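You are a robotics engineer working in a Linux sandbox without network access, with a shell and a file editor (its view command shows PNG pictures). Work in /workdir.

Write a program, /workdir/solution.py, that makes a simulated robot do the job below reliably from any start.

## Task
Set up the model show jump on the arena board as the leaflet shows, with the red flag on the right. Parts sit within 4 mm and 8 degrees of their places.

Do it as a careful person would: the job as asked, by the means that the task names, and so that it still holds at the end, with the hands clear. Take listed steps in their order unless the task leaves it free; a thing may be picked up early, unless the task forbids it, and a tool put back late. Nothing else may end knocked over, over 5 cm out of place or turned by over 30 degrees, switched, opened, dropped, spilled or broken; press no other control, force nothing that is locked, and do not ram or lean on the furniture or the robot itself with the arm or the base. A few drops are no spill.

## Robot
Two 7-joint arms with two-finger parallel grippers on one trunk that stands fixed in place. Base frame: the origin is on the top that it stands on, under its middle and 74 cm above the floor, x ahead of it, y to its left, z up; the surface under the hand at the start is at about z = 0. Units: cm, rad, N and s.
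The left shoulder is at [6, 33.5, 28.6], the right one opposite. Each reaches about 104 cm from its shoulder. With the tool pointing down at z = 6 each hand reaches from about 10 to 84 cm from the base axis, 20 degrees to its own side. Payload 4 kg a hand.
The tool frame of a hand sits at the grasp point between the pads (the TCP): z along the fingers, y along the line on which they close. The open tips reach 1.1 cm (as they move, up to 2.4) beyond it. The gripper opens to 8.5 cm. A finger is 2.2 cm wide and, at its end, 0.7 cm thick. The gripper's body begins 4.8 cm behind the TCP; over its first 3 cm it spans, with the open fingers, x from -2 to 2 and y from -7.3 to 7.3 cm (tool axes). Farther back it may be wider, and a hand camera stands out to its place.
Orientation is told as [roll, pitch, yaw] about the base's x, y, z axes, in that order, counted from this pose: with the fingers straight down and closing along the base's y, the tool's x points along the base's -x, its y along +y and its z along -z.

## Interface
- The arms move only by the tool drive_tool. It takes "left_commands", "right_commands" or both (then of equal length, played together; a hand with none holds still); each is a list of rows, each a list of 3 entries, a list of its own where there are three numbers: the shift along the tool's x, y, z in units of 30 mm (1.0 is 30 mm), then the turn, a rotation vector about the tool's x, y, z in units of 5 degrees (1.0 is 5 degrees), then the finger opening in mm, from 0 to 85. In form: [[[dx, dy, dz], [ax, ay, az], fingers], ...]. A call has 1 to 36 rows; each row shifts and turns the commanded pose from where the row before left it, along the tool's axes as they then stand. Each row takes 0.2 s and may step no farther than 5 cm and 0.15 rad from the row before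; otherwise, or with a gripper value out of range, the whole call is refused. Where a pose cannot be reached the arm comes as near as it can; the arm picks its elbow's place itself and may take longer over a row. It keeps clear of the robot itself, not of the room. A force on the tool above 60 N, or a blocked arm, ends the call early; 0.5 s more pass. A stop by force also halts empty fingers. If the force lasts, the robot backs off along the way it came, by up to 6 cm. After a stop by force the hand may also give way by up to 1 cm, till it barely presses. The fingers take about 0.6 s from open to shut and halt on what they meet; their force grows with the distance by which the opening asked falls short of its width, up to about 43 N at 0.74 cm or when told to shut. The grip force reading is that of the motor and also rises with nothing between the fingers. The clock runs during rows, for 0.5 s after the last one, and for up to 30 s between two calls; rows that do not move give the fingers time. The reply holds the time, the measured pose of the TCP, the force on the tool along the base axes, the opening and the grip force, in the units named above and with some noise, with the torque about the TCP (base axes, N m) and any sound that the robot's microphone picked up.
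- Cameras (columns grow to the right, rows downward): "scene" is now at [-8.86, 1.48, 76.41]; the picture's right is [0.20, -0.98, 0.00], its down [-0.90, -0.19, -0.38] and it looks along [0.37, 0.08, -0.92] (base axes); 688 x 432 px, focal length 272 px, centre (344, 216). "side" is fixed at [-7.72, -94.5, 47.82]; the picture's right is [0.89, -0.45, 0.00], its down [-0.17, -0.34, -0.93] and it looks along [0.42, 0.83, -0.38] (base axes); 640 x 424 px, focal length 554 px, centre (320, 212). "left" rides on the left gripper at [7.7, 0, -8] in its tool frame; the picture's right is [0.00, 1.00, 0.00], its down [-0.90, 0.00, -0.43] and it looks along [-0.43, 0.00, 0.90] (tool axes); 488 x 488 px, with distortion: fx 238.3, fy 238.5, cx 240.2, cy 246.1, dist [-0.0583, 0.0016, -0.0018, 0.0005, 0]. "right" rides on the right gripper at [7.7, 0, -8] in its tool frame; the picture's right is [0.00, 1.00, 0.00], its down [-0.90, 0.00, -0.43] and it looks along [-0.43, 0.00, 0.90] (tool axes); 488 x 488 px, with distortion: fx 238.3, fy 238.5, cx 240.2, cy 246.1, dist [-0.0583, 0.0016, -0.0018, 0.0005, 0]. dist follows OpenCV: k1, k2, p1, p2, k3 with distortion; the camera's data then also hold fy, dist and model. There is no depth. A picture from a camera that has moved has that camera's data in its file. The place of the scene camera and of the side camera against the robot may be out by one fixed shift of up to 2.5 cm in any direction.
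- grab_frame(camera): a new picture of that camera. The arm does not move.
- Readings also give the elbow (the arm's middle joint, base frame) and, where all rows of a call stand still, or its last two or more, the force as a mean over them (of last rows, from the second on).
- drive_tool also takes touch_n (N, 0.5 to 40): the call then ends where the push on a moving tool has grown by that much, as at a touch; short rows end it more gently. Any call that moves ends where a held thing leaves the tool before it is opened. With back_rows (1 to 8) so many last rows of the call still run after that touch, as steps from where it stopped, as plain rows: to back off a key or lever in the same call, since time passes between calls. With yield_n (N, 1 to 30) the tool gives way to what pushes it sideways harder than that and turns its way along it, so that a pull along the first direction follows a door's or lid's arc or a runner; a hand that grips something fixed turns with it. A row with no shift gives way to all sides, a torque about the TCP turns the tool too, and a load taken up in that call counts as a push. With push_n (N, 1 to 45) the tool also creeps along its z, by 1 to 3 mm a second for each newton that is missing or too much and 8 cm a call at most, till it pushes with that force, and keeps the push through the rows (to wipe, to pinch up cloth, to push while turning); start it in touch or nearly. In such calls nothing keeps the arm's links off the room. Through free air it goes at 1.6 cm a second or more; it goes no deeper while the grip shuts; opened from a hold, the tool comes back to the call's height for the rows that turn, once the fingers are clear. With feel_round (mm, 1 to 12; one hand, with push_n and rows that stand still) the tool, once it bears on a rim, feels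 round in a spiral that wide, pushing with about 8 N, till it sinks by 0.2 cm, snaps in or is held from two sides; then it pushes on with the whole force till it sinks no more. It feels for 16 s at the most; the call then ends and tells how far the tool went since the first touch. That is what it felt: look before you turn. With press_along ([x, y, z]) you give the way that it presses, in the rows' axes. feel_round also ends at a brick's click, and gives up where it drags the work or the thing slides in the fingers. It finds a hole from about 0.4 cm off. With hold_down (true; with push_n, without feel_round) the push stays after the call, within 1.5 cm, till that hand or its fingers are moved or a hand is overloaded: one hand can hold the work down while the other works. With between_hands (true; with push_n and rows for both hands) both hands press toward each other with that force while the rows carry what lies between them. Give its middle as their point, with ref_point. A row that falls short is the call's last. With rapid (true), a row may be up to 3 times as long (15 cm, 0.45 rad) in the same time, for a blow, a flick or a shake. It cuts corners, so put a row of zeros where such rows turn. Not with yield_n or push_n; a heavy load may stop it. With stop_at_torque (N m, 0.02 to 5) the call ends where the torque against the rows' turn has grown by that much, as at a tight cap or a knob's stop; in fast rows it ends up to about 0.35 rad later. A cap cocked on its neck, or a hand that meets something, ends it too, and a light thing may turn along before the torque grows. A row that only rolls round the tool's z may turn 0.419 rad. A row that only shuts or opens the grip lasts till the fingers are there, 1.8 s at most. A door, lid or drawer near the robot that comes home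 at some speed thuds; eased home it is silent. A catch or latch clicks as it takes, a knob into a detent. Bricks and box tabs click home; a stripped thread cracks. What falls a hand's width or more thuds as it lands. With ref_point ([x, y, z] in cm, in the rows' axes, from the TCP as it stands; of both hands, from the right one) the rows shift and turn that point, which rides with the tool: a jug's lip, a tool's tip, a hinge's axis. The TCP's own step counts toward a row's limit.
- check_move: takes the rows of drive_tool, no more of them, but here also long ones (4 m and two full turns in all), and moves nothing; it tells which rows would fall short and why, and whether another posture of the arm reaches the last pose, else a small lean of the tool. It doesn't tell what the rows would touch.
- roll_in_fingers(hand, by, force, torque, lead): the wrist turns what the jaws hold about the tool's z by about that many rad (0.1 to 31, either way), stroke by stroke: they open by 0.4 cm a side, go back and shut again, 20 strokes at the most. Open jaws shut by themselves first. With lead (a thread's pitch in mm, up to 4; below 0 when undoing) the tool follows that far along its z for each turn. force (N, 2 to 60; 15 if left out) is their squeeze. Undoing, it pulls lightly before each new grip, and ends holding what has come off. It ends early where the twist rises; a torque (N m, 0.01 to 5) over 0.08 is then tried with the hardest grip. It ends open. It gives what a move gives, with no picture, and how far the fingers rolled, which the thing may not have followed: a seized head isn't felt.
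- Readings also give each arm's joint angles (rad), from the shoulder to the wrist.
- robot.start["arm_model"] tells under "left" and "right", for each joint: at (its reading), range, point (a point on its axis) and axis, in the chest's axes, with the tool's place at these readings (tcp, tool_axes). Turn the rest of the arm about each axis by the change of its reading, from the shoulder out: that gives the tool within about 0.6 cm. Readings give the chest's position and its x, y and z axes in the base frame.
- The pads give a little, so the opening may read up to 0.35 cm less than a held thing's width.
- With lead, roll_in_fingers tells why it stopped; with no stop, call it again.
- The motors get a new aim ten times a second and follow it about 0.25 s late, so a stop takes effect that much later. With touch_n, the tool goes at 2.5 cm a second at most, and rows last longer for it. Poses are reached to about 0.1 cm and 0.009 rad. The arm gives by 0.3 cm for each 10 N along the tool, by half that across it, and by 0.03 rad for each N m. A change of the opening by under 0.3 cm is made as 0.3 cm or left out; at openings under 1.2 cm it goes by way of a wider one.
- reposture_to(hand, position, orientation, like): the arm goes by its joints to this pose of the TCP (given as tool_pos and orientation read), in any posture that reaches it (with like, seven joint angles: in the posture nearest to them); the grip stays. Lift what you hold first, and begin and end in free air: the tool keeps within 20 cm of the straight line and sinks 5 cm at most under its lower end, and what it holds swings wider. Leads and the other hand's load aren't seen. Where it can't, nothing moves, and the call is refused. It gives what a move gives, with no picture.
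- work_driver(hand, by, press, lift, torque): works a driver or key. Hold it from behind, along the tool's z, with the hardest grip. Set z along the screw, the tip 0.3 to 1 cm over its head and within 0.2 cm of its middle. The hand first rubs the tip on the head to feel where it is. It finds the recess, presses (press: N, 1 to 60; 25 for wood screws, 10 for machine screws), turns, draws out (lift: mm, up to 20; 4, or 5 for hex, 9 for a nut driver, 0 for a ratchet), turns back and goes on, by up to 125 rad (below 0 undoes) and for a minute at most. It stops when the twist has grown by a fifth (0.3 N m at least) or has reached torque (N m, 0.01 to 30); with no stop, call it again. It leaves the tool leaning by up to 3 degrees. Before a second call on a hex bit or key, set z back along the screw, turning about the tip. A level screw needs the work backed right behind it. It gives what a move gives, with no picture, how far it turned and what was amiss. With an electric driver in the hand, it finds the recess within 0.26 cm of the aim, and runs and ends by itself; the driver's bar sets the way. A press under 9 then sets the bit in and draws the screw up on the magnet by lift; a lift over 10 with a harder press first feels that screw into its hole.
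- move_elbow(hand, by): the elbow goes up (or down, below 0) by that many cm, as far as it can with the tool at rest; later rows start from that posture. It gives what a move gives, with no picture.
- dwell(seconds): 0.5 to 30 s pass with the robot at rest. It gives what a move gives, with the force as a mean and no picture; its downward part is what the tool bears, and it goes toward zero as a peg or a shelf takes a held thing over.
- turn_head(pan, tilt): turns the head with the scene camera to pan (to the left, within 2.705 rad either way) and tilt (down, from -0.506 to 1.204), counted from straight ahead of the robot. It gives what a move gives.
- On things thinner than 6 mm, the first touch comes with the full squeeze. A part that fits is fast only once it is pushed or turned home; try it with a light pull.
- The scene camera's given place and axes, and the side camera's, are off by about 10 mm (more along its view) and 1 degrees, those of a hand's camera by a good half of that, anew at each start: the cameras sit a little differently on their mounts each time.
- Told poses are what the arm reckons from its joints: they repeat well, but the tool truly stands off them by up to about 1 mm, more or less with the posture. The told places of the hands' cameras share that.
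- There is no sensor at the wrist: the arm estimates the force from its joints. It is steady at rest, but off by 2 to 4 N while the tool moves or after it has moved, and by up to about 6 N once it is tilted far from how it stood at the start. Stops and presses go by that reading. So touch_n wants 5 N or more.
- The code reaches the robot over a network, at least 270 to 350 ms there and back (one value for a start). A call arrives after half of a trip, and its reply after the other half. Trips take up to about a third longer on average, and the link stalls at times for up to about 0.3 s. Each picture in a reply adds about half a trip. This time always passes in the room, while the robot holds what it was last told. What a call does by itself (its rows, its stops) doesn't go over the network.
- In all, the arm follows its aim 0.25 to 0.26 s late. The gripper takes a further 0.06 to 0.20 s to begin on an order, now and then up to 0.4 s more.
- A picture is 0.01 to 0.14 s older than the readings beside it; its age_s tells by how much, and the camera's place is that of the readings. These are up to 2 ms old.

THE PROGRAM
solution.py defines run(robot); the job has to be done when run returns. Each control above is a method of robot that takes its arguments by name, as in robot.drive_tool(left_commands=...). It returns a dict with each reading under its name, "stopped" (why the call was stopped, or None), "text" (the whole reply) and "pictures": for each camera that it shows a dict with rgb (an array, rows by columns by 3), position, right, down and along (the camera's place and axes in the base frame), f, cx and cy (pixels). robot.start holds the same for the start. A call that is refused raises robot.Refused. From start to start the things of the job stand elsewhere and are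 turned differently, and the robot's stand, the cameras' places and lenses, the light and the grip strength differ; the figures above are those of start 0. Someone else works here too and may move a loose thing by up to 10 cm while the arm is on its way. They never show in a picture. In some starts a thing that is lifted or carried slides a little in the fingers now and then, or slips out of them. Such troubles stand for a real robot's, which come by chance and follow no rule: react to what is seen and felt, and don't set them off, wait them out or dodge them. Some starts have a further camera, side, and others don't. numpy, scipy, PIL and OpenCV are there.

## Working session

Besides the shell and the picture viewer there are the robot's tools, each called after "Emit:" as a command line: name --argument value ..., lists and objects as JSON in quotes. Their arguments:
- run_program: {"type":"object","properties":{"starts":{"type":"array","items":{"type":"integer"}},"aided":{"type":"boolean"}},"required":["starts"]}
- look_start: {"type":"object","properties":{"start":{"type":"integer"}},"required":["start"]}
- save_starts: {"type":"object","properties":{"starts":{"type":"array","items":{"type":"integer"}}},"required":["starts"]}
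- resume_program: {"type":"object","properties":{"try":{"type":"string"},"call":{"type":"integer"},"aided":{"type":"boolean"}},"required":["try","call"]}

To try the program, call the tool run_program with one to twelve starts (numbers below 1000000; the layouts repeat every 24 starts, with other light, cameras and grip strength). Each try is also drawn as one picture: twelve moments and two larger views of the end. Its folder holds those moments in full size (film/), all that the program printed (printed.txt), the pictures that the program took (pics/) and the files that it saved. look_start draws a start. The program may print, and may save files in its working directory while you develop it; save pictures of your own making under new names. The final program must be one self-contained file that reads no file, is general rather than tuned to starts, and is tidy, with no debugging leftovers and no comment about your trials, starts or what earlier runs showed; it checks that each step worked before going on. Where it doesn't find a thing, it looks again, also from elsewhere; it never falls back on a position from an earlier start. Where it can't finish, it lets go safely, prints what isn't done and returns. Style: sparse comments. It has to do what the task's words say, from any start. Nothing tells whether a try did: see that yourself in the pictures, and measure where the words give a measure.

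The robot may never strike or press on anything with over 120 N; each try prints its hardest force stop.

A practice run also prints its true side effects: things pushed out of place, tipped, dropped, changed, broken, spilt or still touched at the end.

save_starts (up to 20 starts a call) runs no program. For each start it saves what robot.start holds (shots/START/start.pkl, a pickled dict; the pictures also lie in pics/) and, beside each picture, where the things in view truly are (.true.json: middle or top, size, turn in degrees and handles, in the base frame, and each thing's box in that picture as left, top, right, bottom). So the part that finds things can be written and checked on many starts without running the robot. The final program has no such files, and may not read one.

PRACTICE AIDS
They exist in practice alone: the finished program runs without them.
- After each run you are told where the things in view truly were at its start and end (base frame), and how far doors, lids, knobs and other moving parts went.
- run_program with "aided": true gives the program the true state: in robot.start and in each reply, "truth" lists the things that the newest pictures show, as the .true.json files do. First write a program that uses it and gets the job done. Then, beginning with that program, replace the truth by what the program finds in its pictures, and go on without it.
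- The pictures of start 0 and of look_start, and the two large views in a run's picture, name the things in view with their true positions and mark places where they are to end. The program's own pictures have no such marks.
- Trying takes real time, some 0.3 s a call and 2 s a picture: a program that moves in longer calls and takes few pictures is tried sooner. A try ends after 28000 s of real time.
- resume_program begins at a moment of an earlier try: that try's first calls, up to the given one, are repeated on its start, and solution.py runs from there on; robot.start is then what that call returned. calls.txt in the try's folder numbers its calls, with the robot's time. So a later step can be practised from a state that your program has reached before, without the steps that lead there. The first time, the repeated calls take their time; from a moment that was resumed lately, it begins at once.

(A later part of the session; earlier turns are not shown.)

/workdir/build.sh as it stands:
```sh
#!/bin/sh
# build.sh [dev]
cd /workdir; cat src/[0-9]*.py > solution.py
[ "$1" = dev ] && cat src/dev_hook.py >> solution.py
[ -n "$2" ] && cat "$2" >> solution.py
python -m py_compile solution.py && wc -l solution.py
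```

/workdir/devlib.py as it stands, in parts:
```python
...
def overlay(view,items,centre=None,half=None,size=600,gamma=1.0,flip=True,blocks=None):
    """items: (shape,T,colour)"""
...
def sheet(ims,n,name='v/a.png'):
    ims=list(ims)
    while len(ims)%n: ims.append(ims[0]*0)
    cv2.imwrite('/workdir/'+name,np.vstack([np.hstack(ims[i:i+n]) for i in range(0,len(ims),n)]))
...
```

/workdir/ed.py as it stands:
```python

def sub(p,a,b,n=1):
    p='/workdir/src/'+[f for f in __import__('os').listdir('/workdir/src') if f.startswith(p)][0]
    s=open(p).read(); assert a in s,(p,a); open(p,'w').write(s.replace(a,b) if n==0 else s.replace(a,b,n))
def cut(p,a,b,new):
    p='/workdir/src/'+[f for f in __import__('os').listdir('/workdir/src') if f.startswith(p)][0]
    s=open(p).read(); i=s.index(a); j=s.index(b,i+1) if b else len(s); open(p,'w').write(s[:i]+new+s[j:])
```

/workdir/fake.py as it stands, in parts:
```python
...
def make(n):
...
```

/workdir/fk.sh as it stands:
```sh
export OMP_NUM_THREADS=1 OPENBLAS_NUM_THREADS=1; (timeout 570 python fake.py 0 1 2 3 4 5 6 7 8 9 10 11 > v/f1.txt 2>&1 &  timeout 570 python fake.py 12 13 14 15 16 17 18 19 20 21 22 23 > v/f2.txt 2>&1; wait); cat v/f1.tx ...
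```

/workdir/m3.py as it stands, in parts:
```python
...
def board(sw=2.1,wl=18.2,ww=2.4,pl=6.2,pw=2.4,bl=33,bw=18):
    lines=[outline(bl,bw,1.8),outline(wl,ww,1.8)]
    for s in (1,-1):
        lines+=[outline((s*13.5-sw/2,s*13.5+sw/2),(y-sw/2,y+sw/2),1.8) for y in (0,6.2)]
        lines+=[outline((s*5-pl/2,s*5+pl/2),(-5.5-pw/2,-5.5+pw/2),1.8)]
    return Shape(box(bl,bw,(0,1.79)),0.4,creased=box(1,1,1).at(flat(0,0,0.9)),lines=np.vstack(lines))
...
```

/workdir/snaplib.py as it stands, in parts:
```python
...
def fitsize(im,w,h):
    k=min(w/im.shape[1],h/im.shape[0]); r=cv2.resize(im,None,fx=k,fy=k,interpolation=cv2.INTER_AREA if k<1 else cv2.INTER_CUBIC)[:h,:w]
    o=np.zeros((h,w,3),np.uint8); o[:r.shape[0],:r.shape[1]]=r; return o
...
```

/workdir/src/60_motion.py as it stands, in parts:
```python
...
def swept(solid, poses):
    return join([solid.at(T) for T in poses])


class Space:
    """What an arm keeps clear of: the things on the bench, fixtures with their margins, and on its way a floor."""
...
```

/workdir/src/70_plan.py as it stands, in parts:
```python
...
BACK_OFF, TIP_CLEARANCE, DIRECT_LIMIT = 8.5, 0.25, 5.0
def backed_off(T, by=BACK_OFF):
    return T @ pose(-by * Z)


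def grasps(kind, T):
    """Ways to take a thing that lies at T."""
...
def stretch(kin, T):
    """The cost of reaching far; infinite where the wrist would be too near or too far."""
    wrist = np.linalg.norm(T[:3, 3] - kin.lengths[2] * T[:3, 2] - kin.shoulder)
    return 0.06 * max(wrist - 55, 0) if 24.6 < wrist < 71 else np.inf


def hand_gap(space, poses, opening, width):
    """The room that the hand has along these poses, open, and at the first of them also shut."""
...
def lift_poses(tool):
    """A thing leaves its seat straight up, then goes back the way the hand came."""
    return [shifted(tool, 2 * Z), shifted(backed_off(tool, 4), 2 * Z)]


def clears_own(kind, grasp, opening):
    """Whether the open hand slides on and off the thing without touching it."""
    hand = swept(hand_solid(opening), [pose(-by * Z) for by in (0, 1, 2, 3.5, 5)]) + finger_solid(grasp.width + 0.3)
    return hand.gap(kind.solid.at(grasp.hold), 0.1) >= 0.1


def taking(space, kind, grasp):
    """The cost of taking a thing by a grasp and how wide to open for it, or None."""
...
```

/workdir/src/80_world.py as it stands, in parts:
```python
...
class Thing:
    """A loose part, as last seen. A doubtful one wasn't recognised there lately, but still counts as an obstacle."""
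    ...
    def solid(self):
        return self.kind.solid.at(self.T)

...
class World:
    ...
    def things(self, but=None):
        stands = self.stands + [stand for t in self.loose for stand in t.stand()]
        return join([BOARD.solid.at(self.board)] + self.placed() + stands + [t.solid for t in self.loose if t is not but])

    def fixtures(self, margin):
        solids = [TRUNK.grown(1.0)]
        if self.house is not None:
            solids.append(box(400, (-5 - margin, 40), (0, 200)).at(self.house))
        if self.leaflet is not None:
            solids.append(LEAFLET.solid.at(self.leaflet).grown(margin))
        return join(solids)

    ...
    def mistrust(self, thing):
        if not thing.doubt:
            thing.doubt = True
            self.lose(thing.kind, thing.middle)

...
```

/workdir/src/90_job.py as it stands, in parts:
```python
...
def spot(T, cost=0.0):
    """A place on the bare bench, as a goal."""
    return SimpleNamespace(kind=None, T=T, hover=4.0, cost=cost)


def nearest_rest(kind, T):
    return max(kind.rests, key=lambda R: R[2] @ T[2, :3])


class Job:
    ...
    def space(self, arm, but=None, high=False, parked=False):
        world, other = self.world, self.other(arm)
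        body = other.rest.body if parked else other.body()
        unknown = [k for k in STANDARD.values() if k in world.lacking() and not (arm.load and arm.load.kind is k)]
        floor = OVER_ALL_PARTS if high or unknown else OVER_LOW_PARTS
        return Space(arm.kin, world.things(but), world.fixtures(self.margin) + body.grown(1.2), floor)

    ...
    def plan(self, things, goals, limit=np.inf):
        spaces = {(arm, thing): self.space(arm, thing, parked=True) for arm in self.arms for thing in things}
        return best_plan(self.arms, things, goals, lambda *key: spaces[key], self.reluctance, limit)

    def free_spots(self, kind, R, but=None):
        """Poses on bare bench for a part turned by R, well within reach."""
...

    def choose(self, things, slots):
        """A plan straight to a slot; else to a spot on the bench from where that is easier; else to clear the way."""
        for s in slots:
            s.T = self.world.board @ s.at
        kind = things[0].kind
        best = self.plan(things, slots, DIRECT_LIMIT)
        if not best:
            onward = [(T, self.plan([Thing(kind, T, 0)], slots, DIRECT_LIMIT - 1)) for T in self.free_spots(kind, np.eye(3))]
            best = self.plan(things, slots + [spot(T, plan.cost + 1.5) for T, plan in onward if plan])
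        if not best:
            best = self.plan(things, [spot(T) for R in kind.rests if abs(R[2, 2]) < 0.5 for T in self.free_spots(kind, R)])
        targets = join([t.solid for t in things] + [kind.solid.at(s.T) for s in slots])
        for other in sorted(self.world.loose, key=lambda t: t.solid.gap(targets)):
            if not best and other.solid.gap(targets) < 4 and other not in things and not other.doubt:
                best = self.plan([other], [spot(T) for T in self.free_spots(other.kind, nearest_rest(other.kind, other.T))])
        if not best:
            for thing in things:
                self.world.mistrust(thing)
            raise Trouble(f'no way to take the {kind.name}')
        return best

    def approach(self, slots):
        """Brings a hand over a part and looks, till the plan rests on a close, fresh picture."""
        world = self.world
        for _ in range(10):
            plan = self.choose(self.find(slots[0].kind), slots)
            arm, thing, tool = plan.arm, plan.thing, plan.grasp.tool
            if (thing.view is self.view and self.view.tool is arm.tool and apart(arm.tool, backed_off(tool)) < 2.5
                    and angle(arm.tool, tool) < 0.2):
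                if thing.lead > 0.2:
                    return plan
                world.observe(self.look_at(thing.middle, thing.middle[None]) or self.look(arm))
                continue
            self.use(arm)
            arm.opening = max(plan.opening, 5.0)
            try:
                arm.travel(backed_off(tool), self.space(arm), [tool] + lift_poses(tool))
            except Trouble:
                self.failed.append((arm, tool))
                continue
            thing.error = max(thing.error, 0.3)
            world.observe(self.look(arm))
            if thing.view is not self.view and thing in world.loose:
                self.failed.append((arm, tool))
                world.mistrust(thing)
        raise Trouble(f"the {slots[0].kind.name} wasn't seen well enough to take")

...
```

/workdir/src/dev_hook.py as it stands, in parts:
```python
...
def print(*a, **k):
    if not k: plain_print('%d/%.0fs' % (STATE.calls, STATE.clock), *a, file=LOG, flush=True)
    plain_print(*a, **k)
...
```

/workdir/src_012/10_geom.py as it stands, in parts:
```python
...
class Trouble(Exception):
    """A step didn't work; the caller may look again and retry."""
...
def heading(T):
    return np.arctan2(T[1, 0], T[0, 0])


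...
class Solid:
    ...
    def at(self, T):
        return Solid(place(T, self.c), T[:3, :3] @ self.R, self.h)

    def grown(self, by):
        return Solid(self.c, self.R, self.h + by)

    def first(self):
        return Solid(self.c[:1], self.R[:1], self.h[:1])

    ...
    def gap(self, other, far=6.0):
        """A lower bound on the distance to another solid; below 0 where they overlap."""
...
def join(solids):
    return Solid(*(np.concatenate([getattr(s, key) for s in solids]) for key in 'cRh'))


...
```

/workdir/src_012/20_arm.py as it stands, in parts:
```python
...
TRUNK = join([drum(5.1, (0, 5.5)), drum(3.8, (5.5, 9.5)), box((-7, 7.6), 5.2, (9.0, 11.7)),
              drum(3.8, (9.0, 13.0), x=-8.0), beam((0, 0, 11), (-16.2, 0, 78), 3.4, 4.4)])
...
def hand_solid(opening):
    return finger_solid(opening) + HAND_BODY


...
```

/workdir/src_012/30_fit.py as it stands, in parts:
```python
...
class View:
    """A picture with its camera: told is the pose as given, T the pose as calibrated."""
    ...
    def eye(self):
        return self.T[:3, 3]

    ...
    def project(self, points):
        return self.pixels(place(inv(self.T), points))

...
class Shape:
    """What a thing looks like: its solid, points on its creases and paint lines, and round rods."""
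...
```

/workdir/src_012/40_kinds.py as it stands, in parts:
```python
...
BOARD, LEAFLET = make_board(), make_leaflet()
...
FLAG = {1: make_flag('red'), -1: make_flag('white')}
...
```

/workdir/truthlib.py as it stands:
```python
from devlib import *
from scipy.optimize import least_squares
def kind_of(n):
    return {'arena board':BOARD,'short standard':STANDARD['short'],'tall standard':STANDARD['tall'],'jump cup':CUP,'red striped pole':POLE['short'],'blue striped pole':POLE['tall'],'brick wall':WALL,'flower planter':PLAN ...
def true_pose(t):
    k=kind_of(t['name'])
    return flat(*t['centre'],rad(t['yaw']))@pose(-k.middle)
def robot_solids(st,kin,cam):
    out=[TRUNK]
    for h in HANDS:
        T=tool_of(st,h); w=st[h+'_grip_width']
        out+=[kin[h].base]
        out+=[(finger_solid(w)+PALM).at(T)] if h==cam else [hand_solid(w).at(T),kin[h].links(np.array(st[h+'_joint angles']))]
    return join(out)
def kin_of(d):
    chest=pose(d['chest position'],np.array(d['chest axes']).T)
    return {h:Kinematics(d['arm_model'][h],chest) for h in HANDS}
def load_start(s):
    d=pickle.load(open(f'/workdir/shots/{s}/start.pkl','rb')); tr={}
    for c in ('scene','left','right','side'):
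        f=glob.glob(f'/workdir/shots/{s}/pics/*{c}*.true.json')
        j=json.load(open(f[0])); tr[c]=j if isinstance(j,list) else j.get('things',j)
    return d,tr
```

```bash
cd /workdir && export OMP_NUM_THREADS=1 && cat t2.py; sed -n 30,50p devlib.py; python - <<'EOF'
from fake import *
f,job=make(15)
for t in job.world.loose: print(t.kind.name,t.T[:3,3].round(1),np.degrees(heading(t.T)).round())
print('board',job.world.board[:3,3],np.degrees(heading(job.world.board)))
im=cv2.imread('shots/15/pics/000_scene.png'); s=cv2.imread('shots/15/pics/000_side.png')
from snaplib import fitsize
sheet([fitsize(im,900,560),fitsize(s,900,560)],2)
EOF
```

```text
from fake import *
from collections import Counter
ims=[]
for n in map(int,sys.argv[1:]):
    f,job=test(n); w=job.world; ims.append(job_view(job,k=6,c=(25,0),size=600))
    slots=next(filter(None,([s for s in st if not s.filled] for st in w.steps)),None)
    if not slots: continue
    print([s.name for s in slots],[a.tool[:3,3] for a in job.arms],[a.load for a in job.arms])
    for t in w.loose:
        if t.kind is not slots[0].kind: continue
        print(t.T[:3,3],np.degrees(heading(t.T)).round())
        for arm in job.arms:
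            sp=job.space(arm,t,parked=True); C=Counter(); ok=[]
            for g in grasps(t.kind,t.T):
                if stretch(arm.kin,g.tool)>9: C['reach']+=1; continue
                poses = [backed_off(g.tool, by) for by in (0, 1.5, 3.5, 6, BACK_OFF)]
                own=t.kind.solid.at(g.hold); H=swept(hand_solid(g.width+0.8),poses)
                if (finger_solid(g.width + 0.3) + HAND_BODY).gap(own, 0.1) < 0.1: C['own']+=1
                elif swept(own, lift_poses(g.tool)).gap(sp.column, 0) < -0.6: C['loadcol']+=1
                elif H.gap(sp.column,0)<0: C['col']+=1
                elif hand_gap(sp,poses,g.width+0.8,g.width)<=0.15: C['things']+=1
                elif taking(sp,t.kind,g) is None: C['posture']+=1
                else: ok.append((round(np.degrees(np.arccos(-g.tool[2,2]))),g.width))
            print('  ',arm.name,dict(C),sorted(set(ok)))
sheet(ims,3)
    for y in np.arange(np.ceil(b[0]/ticks),b[1]/ticks)*ticks:
        c=int(round((b[1]-y)*k)); 
        if c<im.shape[0]: im[c,::4]=(255,0,255); cv2.putText(im,'%g'%y,(0,c),0,.35,(255,0,0))
    return im
def plan_view(items,size=500,k=3.0,c=(25,0)):
    """items: (solid,colour); top view"""
    im=np.full((size,size,3),255,np.uint8); P=lambda p:(int(size/2-k*(p[1]-c[1])),int(size/2-k*(p[0]-c[0])))
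    for sol,col in items:
        for cs in sol.corners(): cv2.polylines(im,[cv2.convexHull(np.array([P(p) for p in cs]))],True,col,1)
    im[0]=0; im[:,0]=0
    return im
def job_view(job,extra=(),**kw):
    return plan_view([(job.world.things(),(0,120,0)),(job.world.fixtures(0),(128,128,128))]+[(a.body(),(255,0,0)) for a in job.arms]+[(s,(0,0,255)) for s in extra],**kw)
short standard [57.4 35.6  0.5] -134.0
cup [39.1  3.4  0. ] 141.0
short standard [49.5 27.6  0.5] -134.0
cup [19.9 27.7  0. ] -136.0
red pole [43.8 44.8  1.8] -134.0
tall standard [61.3 39.6  0.5] -134.0
cup [-6.2 18.9  0. ] 71.0
tall standard [53.4 31.6  0.5] -134.0
cup [ 14.8 -23.6   0. ] 20.0
blue pole [47.4 41.3  1.8] -134.0
wall [ -3.  -15.3   0. ] -69.0
planter [35. -1.  0.] -110.0
white flag [18.3 -4.7  0. ] -36.0
planter [ 18.6 -16.9   0. ] -77.0
red flag [8.5 2.8 0. ] 146.0
board [27.6 15.3  0. ] -138.0
```

```bash
cd /workdir && export OMP_NUM_THREADS=1 && python - <<'EOF'
from snaplib import *
SM=pickle.load(open('startmounts.pkl','rb'))
st,tr=load_start(15)
ims=[]
for cam in ('scene','side','left','right'):
    v=View(st['pictures'][cam],SM.get((15,cam),np.eye(4)))
    c=v.project(np.array([4,1,6.]))
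    print(cam,c)
    ims.append(overlay(v,[],centre=c,half=70 if cam!='side' else 90,size=420,flip=False,gamma=0.7))
    ims.append(overlay(v,[(Shape(join([TRUNK]),0.7),np.eye(4),(0,255,255))],centre=c,half=70 if cam!='side' else 90,size=420,flip=False,gamma=0.7))
sheet(ims,4)
EOF
cp v/a.png v/b.png; python t2.py 15 | tail -5
```

```text
scene [342.574 285.47 ]
side [300.3   283.581]
left [ -859.794 -1097.108]
right [ 256.328 -144.961]
15 FAIL sim 388 cpu 11 room 0.11 rest [ 30. -24.] wall:l0 plan:l12 plan:r0* stan:l0 stan:l0 stan:l0 stan:l0 cup:l0 cup:l0 cup:r0* cup:r12 pole:l0 pole:l0 TROUBLE no way to take the red flag
['the red flag'] [array([31.749, 10.693, 22.215]), array([ 30.439, -24.106,  50.   ])] [None, None]
[8.512 2.752 0.   ] 146.0
   left {'loadcol': 46, 'reach': 40, 'things': 10, 'col': 4, 'own': 24} []
   right {'loadcol': 30, 'col': 26, 'things': 22, 'own': 30, 'reach': 16} []
```

View /workdir/v/b.png

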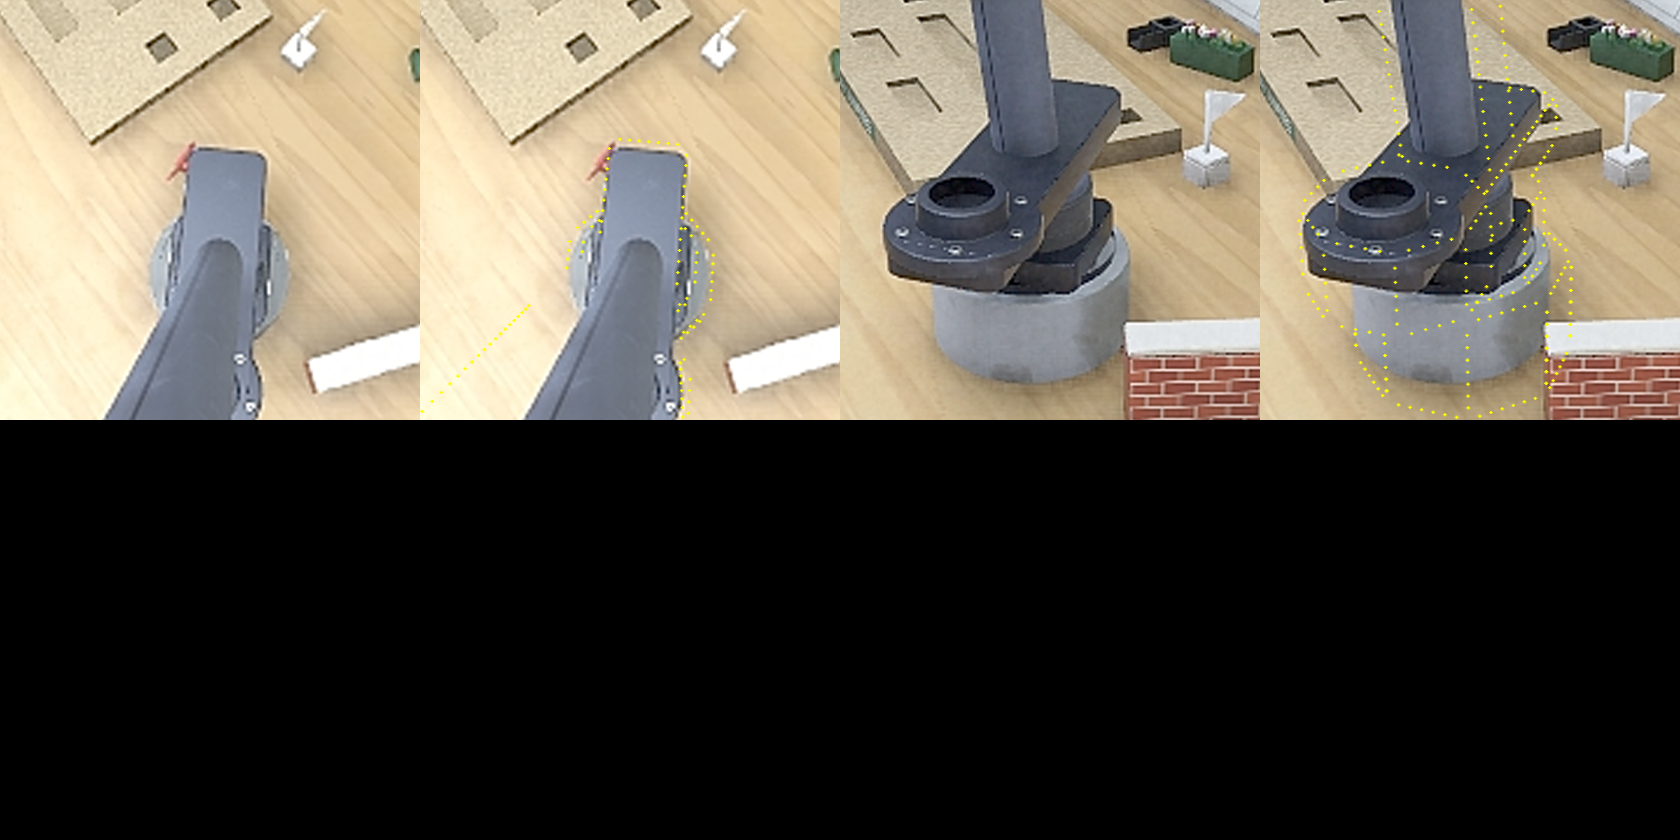

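View /workdir/v/a.png

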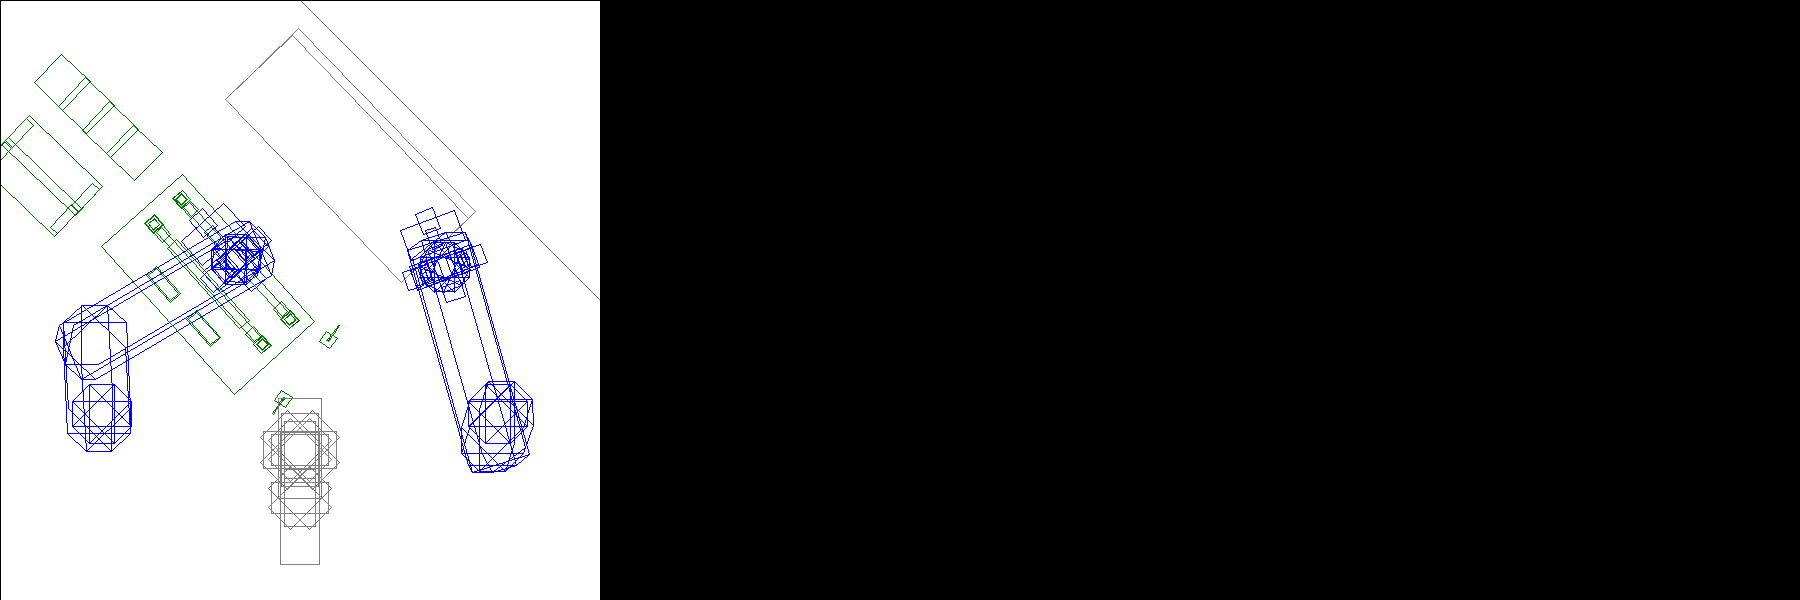

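```bash
cd /workdir && export OMP_NUM_THREADS=1 && cat > t3.py <<'EOF'
from fake import *
f,job=make(15); w=job.world
t=[t for t in w.loose if t.kind is FLAG[1]][0]
for upto in (0,2,3,4,7):
    for i,st in enumerate(w.steps):
        for s in st: s.filled=i<upto
    if upto: w.loose=[t]
    for arm in job.arms:
        sp=job.space(arm,t,parked=True); out=[]
        for g in grasps(t.kind,t.T):
            if stretch(arm.kin,g.tool)>9: continue
            r=taking(sp,t.kind,g)
            poses = [backed_off(g.tool, by) for by in (0, 1.5, 3.5, 6, BACK_OFF)]
            H=swept(hand_solid(g.width+0.8),poses)
            z=g.tool[:3,2]; tag='%d@%d c%+d'%(np.degrees(np.arccos(-z[2])).round(),np.degrees(np.arctan2(-z[1],-z[0])),np.sign(g.tool[2,0]))
            if r: out.append(tag)
            elif upto==0 and abs(z[2])<0.82 and g.cost<3*abs(np.arccos(-z[2]))+0.55: print('     ',arm.name,tag,'col %.1f load %.1f things %.1f'%(H.gap(sp.column,2),swept(t.kind.solid.at(g.hold),lift_poses(g.tool)).gap(sp.column,2),hand_gap(sp,poses,g.width+0.8,g.width)),clears_own(t.kind,g,g.width+.8))
        print(upto,arm.name,sorted(set(out)))
EOF
python t3.py
```

```text
      left 37@-34 c-1 col -0.5 load -0.6 things -1.0 True
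      left 45@-34 c-1 col 0.1 load -0.3 things -1.5 True
      left 53@146 c+1 col -4.1 load 0.0 things -1.0 True
      left 53@-34 c-1 col 0.2 load 0.0 things -1.0 True
      left 37@-34 c+1 col -0.5 load -0.6 things -1.0 True
      left 45@-34 c+1 col 0.1 load -0.3 things -0.9 True
      left 53@-34 c+1 col 0.2 load 0.0 things -1.7 True
      left 53@146 c-1 col -4.1 load 0.0 things -1.0 True
      left 37@-124 c-1 col -4.9 load -2.7 things -1.0 True
      left 45@-124 c-1 col -4.8 load -2.8 things -1.0 True
      left 53@-124 c-1 col -5.5 load -2.4 things -1.0 True
      left 37@-124 c+1 col -4.9 load -2.7 things -1.0 True
      left 45@-124 c+1 col -4.8 load -2.8 things -1.0 True
      left 53@-124 c+1 col -5.5 load -2.4 things -1.0 True
0 left []
      right 37@146 c+1 col -4.8 load 0.0 things -1.0 True
      right 37@-34 c-1 col -0.5 load -0.6 things -1.0 True
      right 45@145 c+1 col -4.8 load 0.0 things -1.0 True
      right 45@-34 c-1 col 0.1 load -0.3 things -1.5 True
      right 53@146 c+1 col -4.1 load 0.0 things -1.0 True
      right 53@-34 c-1 col 0.2 load 0.0 things -1.0 True
      right 37@-34 c+1 col -0.5 load -0.6 things -1.0 True
      right 37@146 c-1 col -4.8 load 0.0 things -1.0 True
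      right 45@-34 c+1 col 0.1 load -0.3 things -0.9 True
      right 45@145 c-1 col -4.8 load 0.0 things -1.0 True
      right 53@-34 c+1 col 0.2 load 0.0 things -1.7 True
      right 53@146 c-1 col -4.1 load 0.0 things -1.0 True
      right 37@55 c+1 col -0.0 load 0.0 things -1.0 True
      right 45@55 c+1 col -0.0 load 0.0 things -1.0 True
      right 53@55 c+1 col 0.0 load 0.0 things 0.6 True
      right 37@55 c-1 col -0.0 load 0.0 things -1.0 True
      right 45@55 c-1 col -0.0 load 0.0 things -1.0 True
      right 53@55 c-1 col 0.0 load 0.0 things -1.0 True
0 right ['37@55 c+1', '37@55 c-1', '45@55 c+1']
2 left ['45@-34 c+1', '45@-34 c-1', '53@-34 c+1']
2 right ['37@55 c+1', '45@-34 c-1', '45@55 c+1']
3 left ['45@-34 c+1', '45@-34 c-1', '53@-34 c+1']
3 right ['45@-34 c-1']
4 left []
4 right []
7 left []
7 right []
```

```bash
cd /workdir && export OMP_NUM_THREADS=1 && cat > v/e4.py <<'EOF'
import sys; sys.path.insert(0,'/workdir')
from ed import *
cut('90',"    def choose(self","    def approach",'''    def hemmed_in(self, kind, T):
        """Whether the jump, built as far as it will be at a part's turn, would keep both hands from it."""
        world = self.world
        before = world.slots[:max(i for i, s in enumerate(world.slots) if s.kind is kind)]
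        jump = join([BOARD.solid] + [s.kind.solid.at(s.at).grown(0.5) for s in before]).at(world.board)
        spaces = [Space(arm.kin, jump, world.fixtures(self.margin), 0) for arm in self.arms]
        return jump.gap(kind.solid.at(T), 15) < 15 and not any(
            stretch(space.kin, g.tool) < np.inf and taking(space, kind, g) for g in grasps(kind, T) for space in spaces)

    def moving_aside(self, thing):
        spots = self.free_spots(thing.kind, nearest_rest(thing.kind, thing.T))
        return self.plan([thing], [spot(T) for T in spots if not self.hemmed_in(thing.kind, T)])

    def choose(self, things, slots):
        """A plan straight to a slot; else to a spot on the bench from where that is easier; else to clear the way.

        A part that couldn't be reached later is moved aside first.
        """
        for s in slots:
            s.T = self.world.board @ s.at
        kind, others = things[0].kind, [t for t in self.world.loose if t not in things and not t.doubt]
        best = next(filter(None, (self.moving_aside(t) for t in others if self.hemmed_in(t.kind, t.T))), None)
        best = best or self.plan(things, slots, DIRECT_LIMIT)
        if not best:
            onward = [(T, self.plan([Thing(kind, T, 0)], slots, DIRECT_LIMIT - 1)) for T in self.free_spots(kind, np.eye(3))]
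            best = self.plan(things, slots + [spot(T, plan.cost + 1.5) for T, plan in onward if plan])
        if not best:
            best = self.plan(things, [spot(T) for R in kind.rests if abs(R[2, 2]) < 0.5 for T in self.free_spots(kind, R)])
        targets = join([t.solid for t in things] + [kind.solid.at(s.T) for s in slots])
        for other in sorted(others, key=lambda t: t.solid.gap(targets, 8)):
            if not best and other.solid.gap(targets, 8) < 8:
                best = self.moving_aside(other)
        if not best:
            for thing in things:
                self.world.mistrust(thing)
            raise Trouble(f'no way to take the {kind.name}')
        return best

''')
sub('80',"TRUNK.grown(1.0)","TRUNK.grown(0.7)")
EOF
python v/e4.py && ./build.sh dev && sh fk.sh | cut -c1-250 | grep "STAGE\|FAIL\|Error\|line"
```

```text
2164 solution.py
2 done sim 504 cpu 15 room 0.11 rest [ 30. -24.] wall:l0 plan:r0 plan:r12 stan:l0 stan:l45(c3.3) stan:l0 stan:l12 cup:l0* cup:l0 cup:l12* cup>STAGE:l24(c6.3)[8s] cup:l37 pole:l0 pole:l0 flag:l0 flag:l12
5 done sim 471 cpu 9 room 0.12 rest [  1. -59.] wall:l0 plan:l0 plan:l12 stan:l0 stan:l0 stan:l0 stan:l0 cup:l0 cup:l0 cup:l12 cup:l0 pole:l24 pole:l12 flag:r0* flag>STAGE:r37(c5.1) flag:l0
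14 done sim 493 cpu 11 room 0.10 rest [  1. -59.] wall:l12 plan:l0 plan>STAGE:r24(c4.3) plan:l0 stan:l0 stan:l0 stan:l0 stan:l12 cup:l0* cup:l0 cup:l12 cup:l12(c3.8)* pole:l12 pole:l12 flag:l0* flag:l0
15 done sim 467 cpu 13 room 0.11 rest [ 30. -24.] flag>STAGE:r37(c3.3) wall:l0 plan:l12 plan:r0* stan:l0 stan:l0 stan:l0 stan:l0 cup:l0 cup:l0 cup:r0* cup:r12 pole:l0 pole:l0 flag:l0 flag:l37(c4.1)
16 done sim 508 cpu 15 room 0.11 rest [  1. -59.] wall:r12 plan:r0 plan:l0 stan:l0 stan:l0 stan:l0 stan:l0 cup:l0 cup:l0 cup:r0 cup:r0 pole:r12 pole:l12 flag:r0* flag>STAGE:r45(c6.8) flag:l0*
18 done sim 511 cpu 16 room 0.09 rest [  1. -59.] wall:l0 plan:r0 plan:r0 stan:l0 stan:l37(c4.9)* stan:l0 stan:l24 cup:l0 cup:l0 cup:r0* cup>STAGE:r12(c4.7)[7s] cup:r24 pole:l12* pole:l0 flag:l0 flag:l24*
20 done sim 458 cpu 12 room 0.10 rest [  1. -59.] wall:r0 plan:r0 plan:r0 stan:l0 stan:l12 stan:l0 stan:l12 cup:l0 cup:l0 cup:l12 cup>STAGE:l0(c4.1) cup:l24 pole:l0 pole:l12 flag:l12 flag:l0
```

Emit:
run_program --starts '[26,39,47,36]' --aided true

```text
start 26: the program ran to its end; ended at 954 s after 373 calls; force stops 0; side effects: none; picture: runs/018_start26/film.png
truly, at the start (base frame, cm): arena board middle [29.8, 24.1, 0.9], turned -40.0 degrees; short standard middle [58.9, 32.5, 6.6], turned -144.0 degrees; jump cup middle [14.6, 1.3, 0.8], turned -36.0 degrees; short standard middle [49.7, 26.0, 6.6], turned -144.0 degrees; jump cup middle [27.2, -4.0, 0.8], turned 20.0 degrees; red striped pole middle [46.7, 48.5, 1.8], turned -158.0 degrees; tall standard middle [63.4, 35.8, 8.6], turned -144.0 degrees; jump cup middle [7.5, -5.6, 0.8], turned 152.0 degrees; tall standard middle [54.3, 29.3, 8.6], turned -144.0 degrees; jump cup middle [15.5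, -7.3, 0.8], turned -10.0 degrees; blue striped pole middle [48.5, 43.8, 1.8], turned -158.0 degrees; brick wall middle [-8.5, -16.1, 2.5], turned -8.0 degrees; flower planter middle [26.0, -30.3, 1.6], turned 112.0 degrees; white flag middle [26.5, -17.5, 3.0], turned -179.0 degrees; flower planter middle [11.2, 13.2, 1.6], turned 172.0 degrees; red flag middle [11.7, -12.9, 3.0], turned 143.0 degrees
truly, at the end (base frame, cm): arena board middle [29.8, 24.2, 0.9], turned -41.0 degrees; short standard middle [19.6, 33.0, 6.7], turned 49.0 degrees; jump cup middle [39.3, 16.1, 8.9], turned 139.0 degrees; short standard middle [40.1, 15.4, 6.7], turned 49.0 degrees; jump cup middle [43.4, 20.9, 11.9], turned 139.0 degrees; red striped pole middle [29.8, 24.2, 9.1], turned 140.0 degrees; tall standard middle [23.6, 37.7, 8.7], turned 50.0 degrees; jump cup middle [20.4, 32.3, 8.9], turned -41.0 degrees; tall standard middle [44.1, 20.2, 8.7], turned 139.0 degrees; jump cup middle [24.4, 37.0, 11.9], turned -40.0 degrees; blue striped pole middle [33.9, 29.0, 12.1], turned -40.0 degrees; brick wall middle [29.9, 24.2, 3.8], turned -40.0 degrees; flower planter middle [22.6, 23.6, 2.6], turned 139.0 degrees; white flag middle [22.9, 38.4, 18.4], turned 140.0 degrees; flower planter middle [30.1, 16.8, 2.9], turned 139.0 degrees; red flag middle [44.9, 19.6, 18.4], turned -41.0 degrees
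Trying again: the planter slipped out of the fingers.
The jump is set up.
sim 953 s, real 1052 s, 124 pictures

start 39: the program ran to its end; ended at 967 s after 383 calls; force stops 0; side effects: none; picture: runs/018_start39/film.png
truly, at the start (base frame, cm): arena board middle [27.6, 15.3, 0.9], turned -138.0 degrees; short standard middle [57.4, 35.6, 6.6], turned -134.0 degrees; jump cup middle [38.3, 4.1, 0.8], turned 141.0 degrees; short standard middle [49.5, 27.6, 6.6], turned -134.0 degrees; jump cup middle [19.1, 27.0, 0.8], turned -136.0 degrees; red striped pole middle [43.8, 44.8, 1.8], turned -134.0 degrees; tall standard middle [61.3, 39.6, 8.6], turned -134.0 degrees; jump cup middle [-5.9, 19.9, 0.8], turned 71.0 degrees; tall standard middle [53.4, 31.6, 8.6], turned -134.0 degrees; jump cup middle [15.8, -23.2, 0.8], turned 20.0 degrees; blue striped pole middle [47.4, 41.3, 1.8], turned -134.0 degrees; brick wall middle [-3.0, -15.3, 2.5], turned -69.0 degrees; flower planter middle [35.0, -1.0, 1.6], turned -110.0 degrees; white flag middle [19.1, -5.3, 3.0], turned -36.0 degrees; flower planter middle [18.6, -16.9, 1.6], turned -77.0 degrees; red flag middle [7.7, 3.3, 3.0], turned 146.0 degrees
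truly, at the end (base frame, cm): arena board middle [27.5, 15.4, 0.9], turned -139.0 degrees; short standard middle [17.3, 6.4, 6.7], turned -139.0 degrees; jump cup middle [40.9, 18.9, 11.9], turned -139.0 degrees; short standard middle [37.6, 24.3, 6.7], turned -139.0 degrees; jump cup middle [36.9, 23.6, 8.9], turned -138.0 degrees; red striped pole middle [27.5, 15.3, 9.1], turned -139.0 degrees; tall standard middle [21.5, 1.8, 8.7], turned 41.0 degrees; jump cup middle [18.1, 7.1, 8.9], turned 41.0 degrees; tall standard middle [41.7, 19.6, 8.7], turned 131.0 degrees; jump cup middle [22.2, 2.5, 11.9], turned 41.0 degrees; blue striped pole middle [31.6, 10.7, 12.1], turned -139.0 degrees; brick wall middle [27.6, 15.4, 3.8], turned 41.0 degrees; flower planter middle [27.6, 22.8, 2.9], turned -138.0 degrees; white flag middle [42.4, 20.2, 18.4], turned 41.0 degrees; flower planter middle [20.1, 16.1, 2.9], turned -139.0 degrees; red flag middle [20.7, 1.2, 18.4], turned -139.0 degrees
Trying again: the fingers missed the planter.
The jump is set up.
sim 966 s, real 1053 s, 126 pictures

start 47: the program ran to its end; ended at 880 s after 354 calls; force stops 0; side effects: none; picture: runs/018_start47/film.png
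truly, at the start (base frame, cm): arena board middle [33.2, 14.1, 0.9], turned -141.0 degrees; short standard middle [65.7, 31.3, 6.6], turned -152.0 degrees; jump cup middle [11.6, -11.2, 0.8], turned -109.0 degrees; short standard middle [55.8, 26.0, 6.6], turned -152.0 degrees; jump cup middle [35.2, -5.4, 0.8], turned 173.0 degrees; red striped pole middle [48.2, 46.7, 1.8], turned -145.0 degrees; tall standard middle [70.6, 33.9, 8.6], turned -152.0 degrees; jump cup middle [8.8, 20.6, 0.8], turned 84.0 degrees; tall standard middle [60.7, 28.7, 8.6], turned -152.0 degrees; jump cup middle [19.3, -3.7, 0.8], turned -82.0 degrees; blue striped pole middle [51.0, 42.6, 1.8], turned -145.0 degrees; brick wall middle [-6.6, -16.0, 2.5], turned -102.0 degrees; flower planter middle [21.0, -12.3, 1.6], turned 174.0 degrees; white flag middle [31.4, -18.2, 3.0], turned 179.0 degrees; flower planter middle [10.2, -3.2, 1.6], turned 62.0 degrees; red flag middle [23.9, -28.4, 3.0], turned 42.0 degrees
truly, at the end (base frame, cm): arena board middle [33.4, 13.9, 0.9], turned -142.0 degrees; short standard middle [22.8, 5.5, 6.7], turned 38.0 degrees; jump cup middle [43.2, 21.6, 8.9], turned -142.0 degrees; short standard middle [44.0, 22.3, 6.7], turned -142.0 degrees; jump cup middle [27.5, 1.3, 11.9], turned 38.0 degrees; red striped pole middle [33.4, 13.9, 9.1], turned -142.0 degrees; tall standard middle [26.7, 0.6, 8.7], turned 38.0 degrees; jump cup middle [47.1, 16.7, 11.9], turned -142.0 degrees; tall standard middle [47.9, 17.4, 8.7], turned -142.0 degrees; jump cup middle [23.7, 6.2, 8.9], turned 38.0 degrees; blue striped pole middle [37.3, 9.0, 12.1], turned -142.0 degrees; brick wall middle [33.4, 13.9, 3.8], turned 38.0 degrees; flower planter middle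 [33.9, 21.3, 2.9], turned -142.0 degrees; white flag middle [48.6, 18.1, 18.4], turned 38.0 degrees; flower planter middle [26.1, 15.1, 2.9], turned -142.0 degrees; red flag middle [25.9, 0.0, 18.4], turned -142.0 degrees
Trying again: the planter wasn't made out in the fingers.
Trying again: the cup wasn't made out in the fingers.
The jump is set up.
sim 880 s, real 1027 s, 123 pictures

start 36: the program ran to its end; ended at 887 s after 347 calls; force stops 0; side effects: none; picture: runs/018_start36/film.png
truly, at the start (base frame, cm): arena board middle [31.0, 2.0, 0.9], turned -90.0 degrees; short standard middle [48.4, 32.3, 6.6], turned -83.0 degrees; jump cup middle [21.6, -20.3, 0.8], turned -85.0 degrees; short standard middle [49.8, 21.2, 6.6], turned -83.0 degrees; jump cup middle [44.1, -2.7, 0.8], turned 10.0 degrees; red striped pole middle [29.5, 39.3, 1.8], turned -106.0 degrees; tall standard middle [47.8, 37.9, 8.6], turned -83.0 degrees; jump cup middle [29.7, -21.5, 0.8], turned 15.0 degrees; tall standard middle [49.1, 26.8, 8.6], turned -83.0 degrees; jump cup middle [48.4, -15.0, 0.8], turned -2.0 degrees; blue striped pole middle [34.4, 38.0, 1.8], turned -106.0 degrees; brick wall middle [20.4, -40.7, 2.5], turned -97.0 degrees; flower planter middle [47.2, 5.2, 1.6], turned 92.0 degrees; white flag middle [54.3, -27.5, 3.0], turned -41.0 degrees; flower planter middle [8.7, -4.7, 1.6], turned -128.0 degrees; red flag middle [48.4, -37.8, 3.0], turned 10.0 degrees
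truly, at the end (base frame, cm): arena board middle [31.0, 2.0, 0.9], turned -90.0 degrees; short standard middle [31.0, -11.6, 6.7], turned -90.0 degrees; jump cup middle [31.0, -10.5, 8.9], turned 90.0 degrees; short standard middle [31.0, 15.5, 6.7], turned 180.0 degrees; jump cup middle [37.2, 14.4, 11.9], turned -91.0 degrees; red striped pole middle [31.0, 1.9, 9.1], turned -90.0 degrees; tall standard middle [37.2, -11.6, 8.7], turned 90.0 degrees; jump cup middle [37.3, -10.5, 11.9], turned 90.0 degrees; tall standard middle [37.2, 15.5, 8.7], turned 180.0 degrees; jump cup middle [31.0, 14.4, 8.9], turned -90.0 degrees; blue striped pole middle [37.2, 2.0, 12.1], turned 90.0 degrees; brick wall middle [31.1, 1.9, 3.8], turned -90.0 degrees; flower planter middle [25.6, -3.0, 2.9], turned 90.0 degrees; white flag middle [37.3, 16.5, 18.4], turned 90.0 degrees; flower planter middle [25.5, 7.0, 2.9], turned 90.0 degrees; red flag middle [37.3, -12.6, 18.4], turned -90.0 degrees
Trying again: the fingers missed the planter.
Trying again: the planter wasn't made out in the fingers.
The jump is set up.
sim 886 s, real 964 s, 116 pictures
```

```bash
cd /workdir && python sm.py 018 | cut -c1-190
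```

```text
== 018_start26
46/162s wall l w2.2 t0> 0.4 looks20 g0.78/196 [-0.01 0.06] | low 0.72 
64/205s planter r w6.0 t0> -0.5 g0.91/245 [0.49 0.05] [0.52 0.04] FEEL [0.05 0.15] | low 0.80 
87/262s planter r w6.0 t12> 1.9 g0.83/248 !93/277s | heard: thud | stopped in row 9 (right hand): the held thing left the tool; the commanded pose is now the measured one | low 1.00 
    93/277s Trying again: the planter slipped out of the fingers.
97/283s planter r w6.0 t0> 0.9 g0.79/251 [0.41 0.09] [0.42 0.02] FEEL [0.16 0.10] | low 0.84 
121/351s short standard l w1.4 t0> -0.6 [0.13 0.05] | low 0.95 
139/396s short standard l w1.4 t45> 2.8 g0.91/207 [0.05 0.06] | low 0.59 
157/437s tall standard l w1.4 t0> -0.6 g0.87/160 [0.12 0.07] | low 0.66 
177/477s tall standard l w1.4 t12> 0.3 g0.89/194 [0.10 0.01] | low 0.71 
194/517s cup l w4.29 t0> -0.4 g0.66/163 [-0.17 0.12] | low 0.70 
211/556s cup l w4.29 t0> -0.4 g0.74/172 [-0.02 0.01] | low 0.63 
228/595s cup l w4.29 t12> 0.5 g0.60/168 [-0.07 0.03] | low 0.72 
245/644s cup l w2.18 t24>STAGE 5.7 g0.63/150 | low 0.71 
275/724s cup r w2.18 t24> 1.8 g0.70/178 [-0.08 0.07] | low 0.69 
293/770s red pole l w1.2 t0> -0.0 g0.89/226 [0.12 0.04] | low 0.62 
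310/807s blue pole l w1.2 t0> -0.3 g0.97/239 [0.14 0.06] | low 0.68 
335/865s red flag l w2.09 t0> -0.2 g0.80/141 [-0.08 0.00] | low 0.61 
352/905s white flag l w2.09 t37> 3.0 g0.92/240 [0.06 0.09] | low 0.56 MOVED 0.39 1.8
    373/953s The jump is set up.
    373/953s sim 953 s, real 1052 s, 124 pictures
== 018_start36
35/115s wall r w2.2 t24> 1.7 looks10 g0.76/178 [0.38 0.08] [0.04 0.08] | low 0.72 
    67/191s Trying again: the fingers missed the planter.
71/206s planter r w6.0 t0> -0.4 looks3 g0.64/238 [0.43 0.03] [0.42 0.01] FEEL [0.05 0.14] | low 0.79 
96/281s planter l w6.0 t24> 1.5 g0.82/250 | low 0.00 
    107/305s Trying again: the planter wasn't made out in the fingers.
 SLOT('left planter', False | low 0.86 
118/330s planter l w6.0 t12> 0.7 g0.74/240 [0.10 0.05] | low 0.69 
136/372s short standard l w1.4 t0> -0.5 [0.06 0.05] | low 0.87 
153/410s short standard l w1.4 t0> -0.2 [0.09 0.02] | low 0.96 
170/450s tall standard l w1.4 t0> -0.5 g0.89/177 [0.09 0.01] | low 0.56 
188/494s tall standard l w1.4 t0> -0.0 g0.98/189 [0.08 0.05] | low 0.68 
205/535s cup l w4.29 t0> -0.5 g0.64/169 [-0.11 0.06] | low 0.66 
222/575s cup l w2.18 t0> -0.3 g0.69/193 [-0.03 0.06] | low 0.70 
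239/614s cup l w4.29 t0> -0.2 g0.74/176 [-0.11 0.04] | low 0.68 
257/661s cup r w4.29 t0> -0.3 g0.79/174 [-0.05 0.09] | low 0.65 
277/717s red pole l w1.2 t12> 1.1 g0.93/242 [0.10 0.10] | low 0.66 
294/756s blue pole l w1.2 t0> -0.1 g0.95/243 [0.10 0.13] | low 0.61 
312/804s red flag r w2.09 t0> -0.4 g0.87/138 [-0.01 0.07] | low 0.70 
329/842s white flag r w2.09 t0> 0.3 g0.81/157 [0.03 0.05] | low 0.52 
    347/886s The jump is set up.
    347/886s sim 886 s, real 964 s, 116 pictures
== 018_start39
50/174s red flag l w2.09 t37>STAGE 2.1 looks16 g0.88/156 | low 0.68 
78/244s wall l w2.2 t0> -0.2 g0.86/161 [0.35 0.03] [0.32 0.07] FEEL [0.00 0.29] | low 0.67 
101/306s planter l w6.0 t12> 1.0 g0.72/240 [0.50 0.07] [0.50 0.06] FEEL [0.02 0.20] | low 0.77 
    134/375s Trying again: the fingers missed the planter.
142/402s planter r w6.0 t0> -0.1 looks4 g0.56/243 [0.51 0.04] [0.48 0.10] FEEL [-0.03 0.15] | low 0.81 
166/469s short standard l w1.4 t0> -0.6 [0.14 0.04] | low 0.98 
183/503s short standard l w1.4 t0> -0.2 g0.51/159 [0.14 0.01] | low 0.50 
202/546s tall standard l w1.4 t0> -0.5 g0.98/166 [0.12 0.02] | low 0.82 
219/583s tall standard l w1.4 t0> 0.1 g0.99/177 [0.10 0.03] | low 0.80 
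236/622s cup l w4.29 t0> -0.5 g0.72/171 [0.02 0.06] | low 0.68 
253/661s cup l w4.29 t0> -0.3 g0.56/148 [0.02 0.06] | low 0.64 
271/708s cup r w4.29 t0> -0.2 g0.67/172 [-0.10 0.08] | low 0.69 
288/744s cup r w4.29 t0> 0.8 g0.64/184 [0.05 0.09] | low 0.59 
306/787s red pole l w1.2 t0> -0.2 g0.86/226 [0.13 0.07] | low 0.86 
323/825s blue pole l w1.2 t0> -0.2 g0.97/212 [0.08 0.01] | low 0.87 
341/870s red flag r w2.09 t0> 0.2 g0.75/151 [1.19 0.06] [-0.02 0.06] | low 0.79 
363/919s white flag l w2.09 t24> 1.3 g0.66/165 [0.18 0.07] | low 0.69 
    383/966s The jump is set up.
    383/966s sim 966 s, real 1053 s, 126 pictures
== 018_start47
36/120s wall l w2.2 t0> 0.0 looks12 g1.00/183 [-0.01 0.02] | low 0.64 
53/160s planter l w6.0 t0> -0.3 g0.73/243 [0.06 0.04] | low 0.78 
70/196s planter l w6.0 t24> 1.6 g0.66/243 [0.59 0.10] [0.51 0.06] FEEL | low 0.00 
    87/243s Trying again: the planter wasn't made out in the fingers.
 SLOT('right planter', False | low 0.79 
105/288s planter l w6.0 t0> 0.3 g0.63/249 [0.37 0.05] [0.36 0.06] FEEL [0.08 0.01] | low 0.75 
128/350s short standard l w1.4 t0> -0.6 [0.15 0.03] | low 0.98 
145/384s short standard l w1.4 t0> 0.2 [0.10 0.03] | low 0.98 
163/426s tall standard l w1.4 t0> -0.3 g0.96/169 [0.02 0.03] | low 0.78 
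180/461s tall standard l w1.4 t12> 0.9 g0.92/188 [0.04 0.06] | low 0.59 
197/499s cup l w4.29 t0> -0.5 g0.51/188 [-0.05 0.04] | low 0.50 
214/541s cup l w4.29 t0> -0.6 g0.72/183 [-0.05 0.05] | low 0.58 
231/581s cup l w4.29 t0> -0.2 g0.75/168 | low 0.38 
    242/609s Trying again: the cup wasn't made out in the fingers.
250/632s cup l w4.29 t0> -0.1 g0.78/183 [-0.02 0.04] | low 0.64 
268/677s cup l w2.18 t24> 2.2 g0.73/159 [-0.04 0.10] | low 0.82 
285/716s red pole l w1.2 t0> -0.2 g0.96/245 [0.12 0.08] | low 0.82 
302/754s blue pole l w1.2 t0> -0.3 g0.97/246 [0.15 0.07] | low 0.81 
319/794s red flag l w2.09 t0> 0.4 g0.83/136 [-0.00 0.03] | low 0.84 
336/834s white flag l w2.09 t12> 0.7 g0.82/187 [0.04 0.12] | low 0.56 
    354/880s The jump is set up.
    354/880s sim 880 s, real 1027 s, 123 pictures
```

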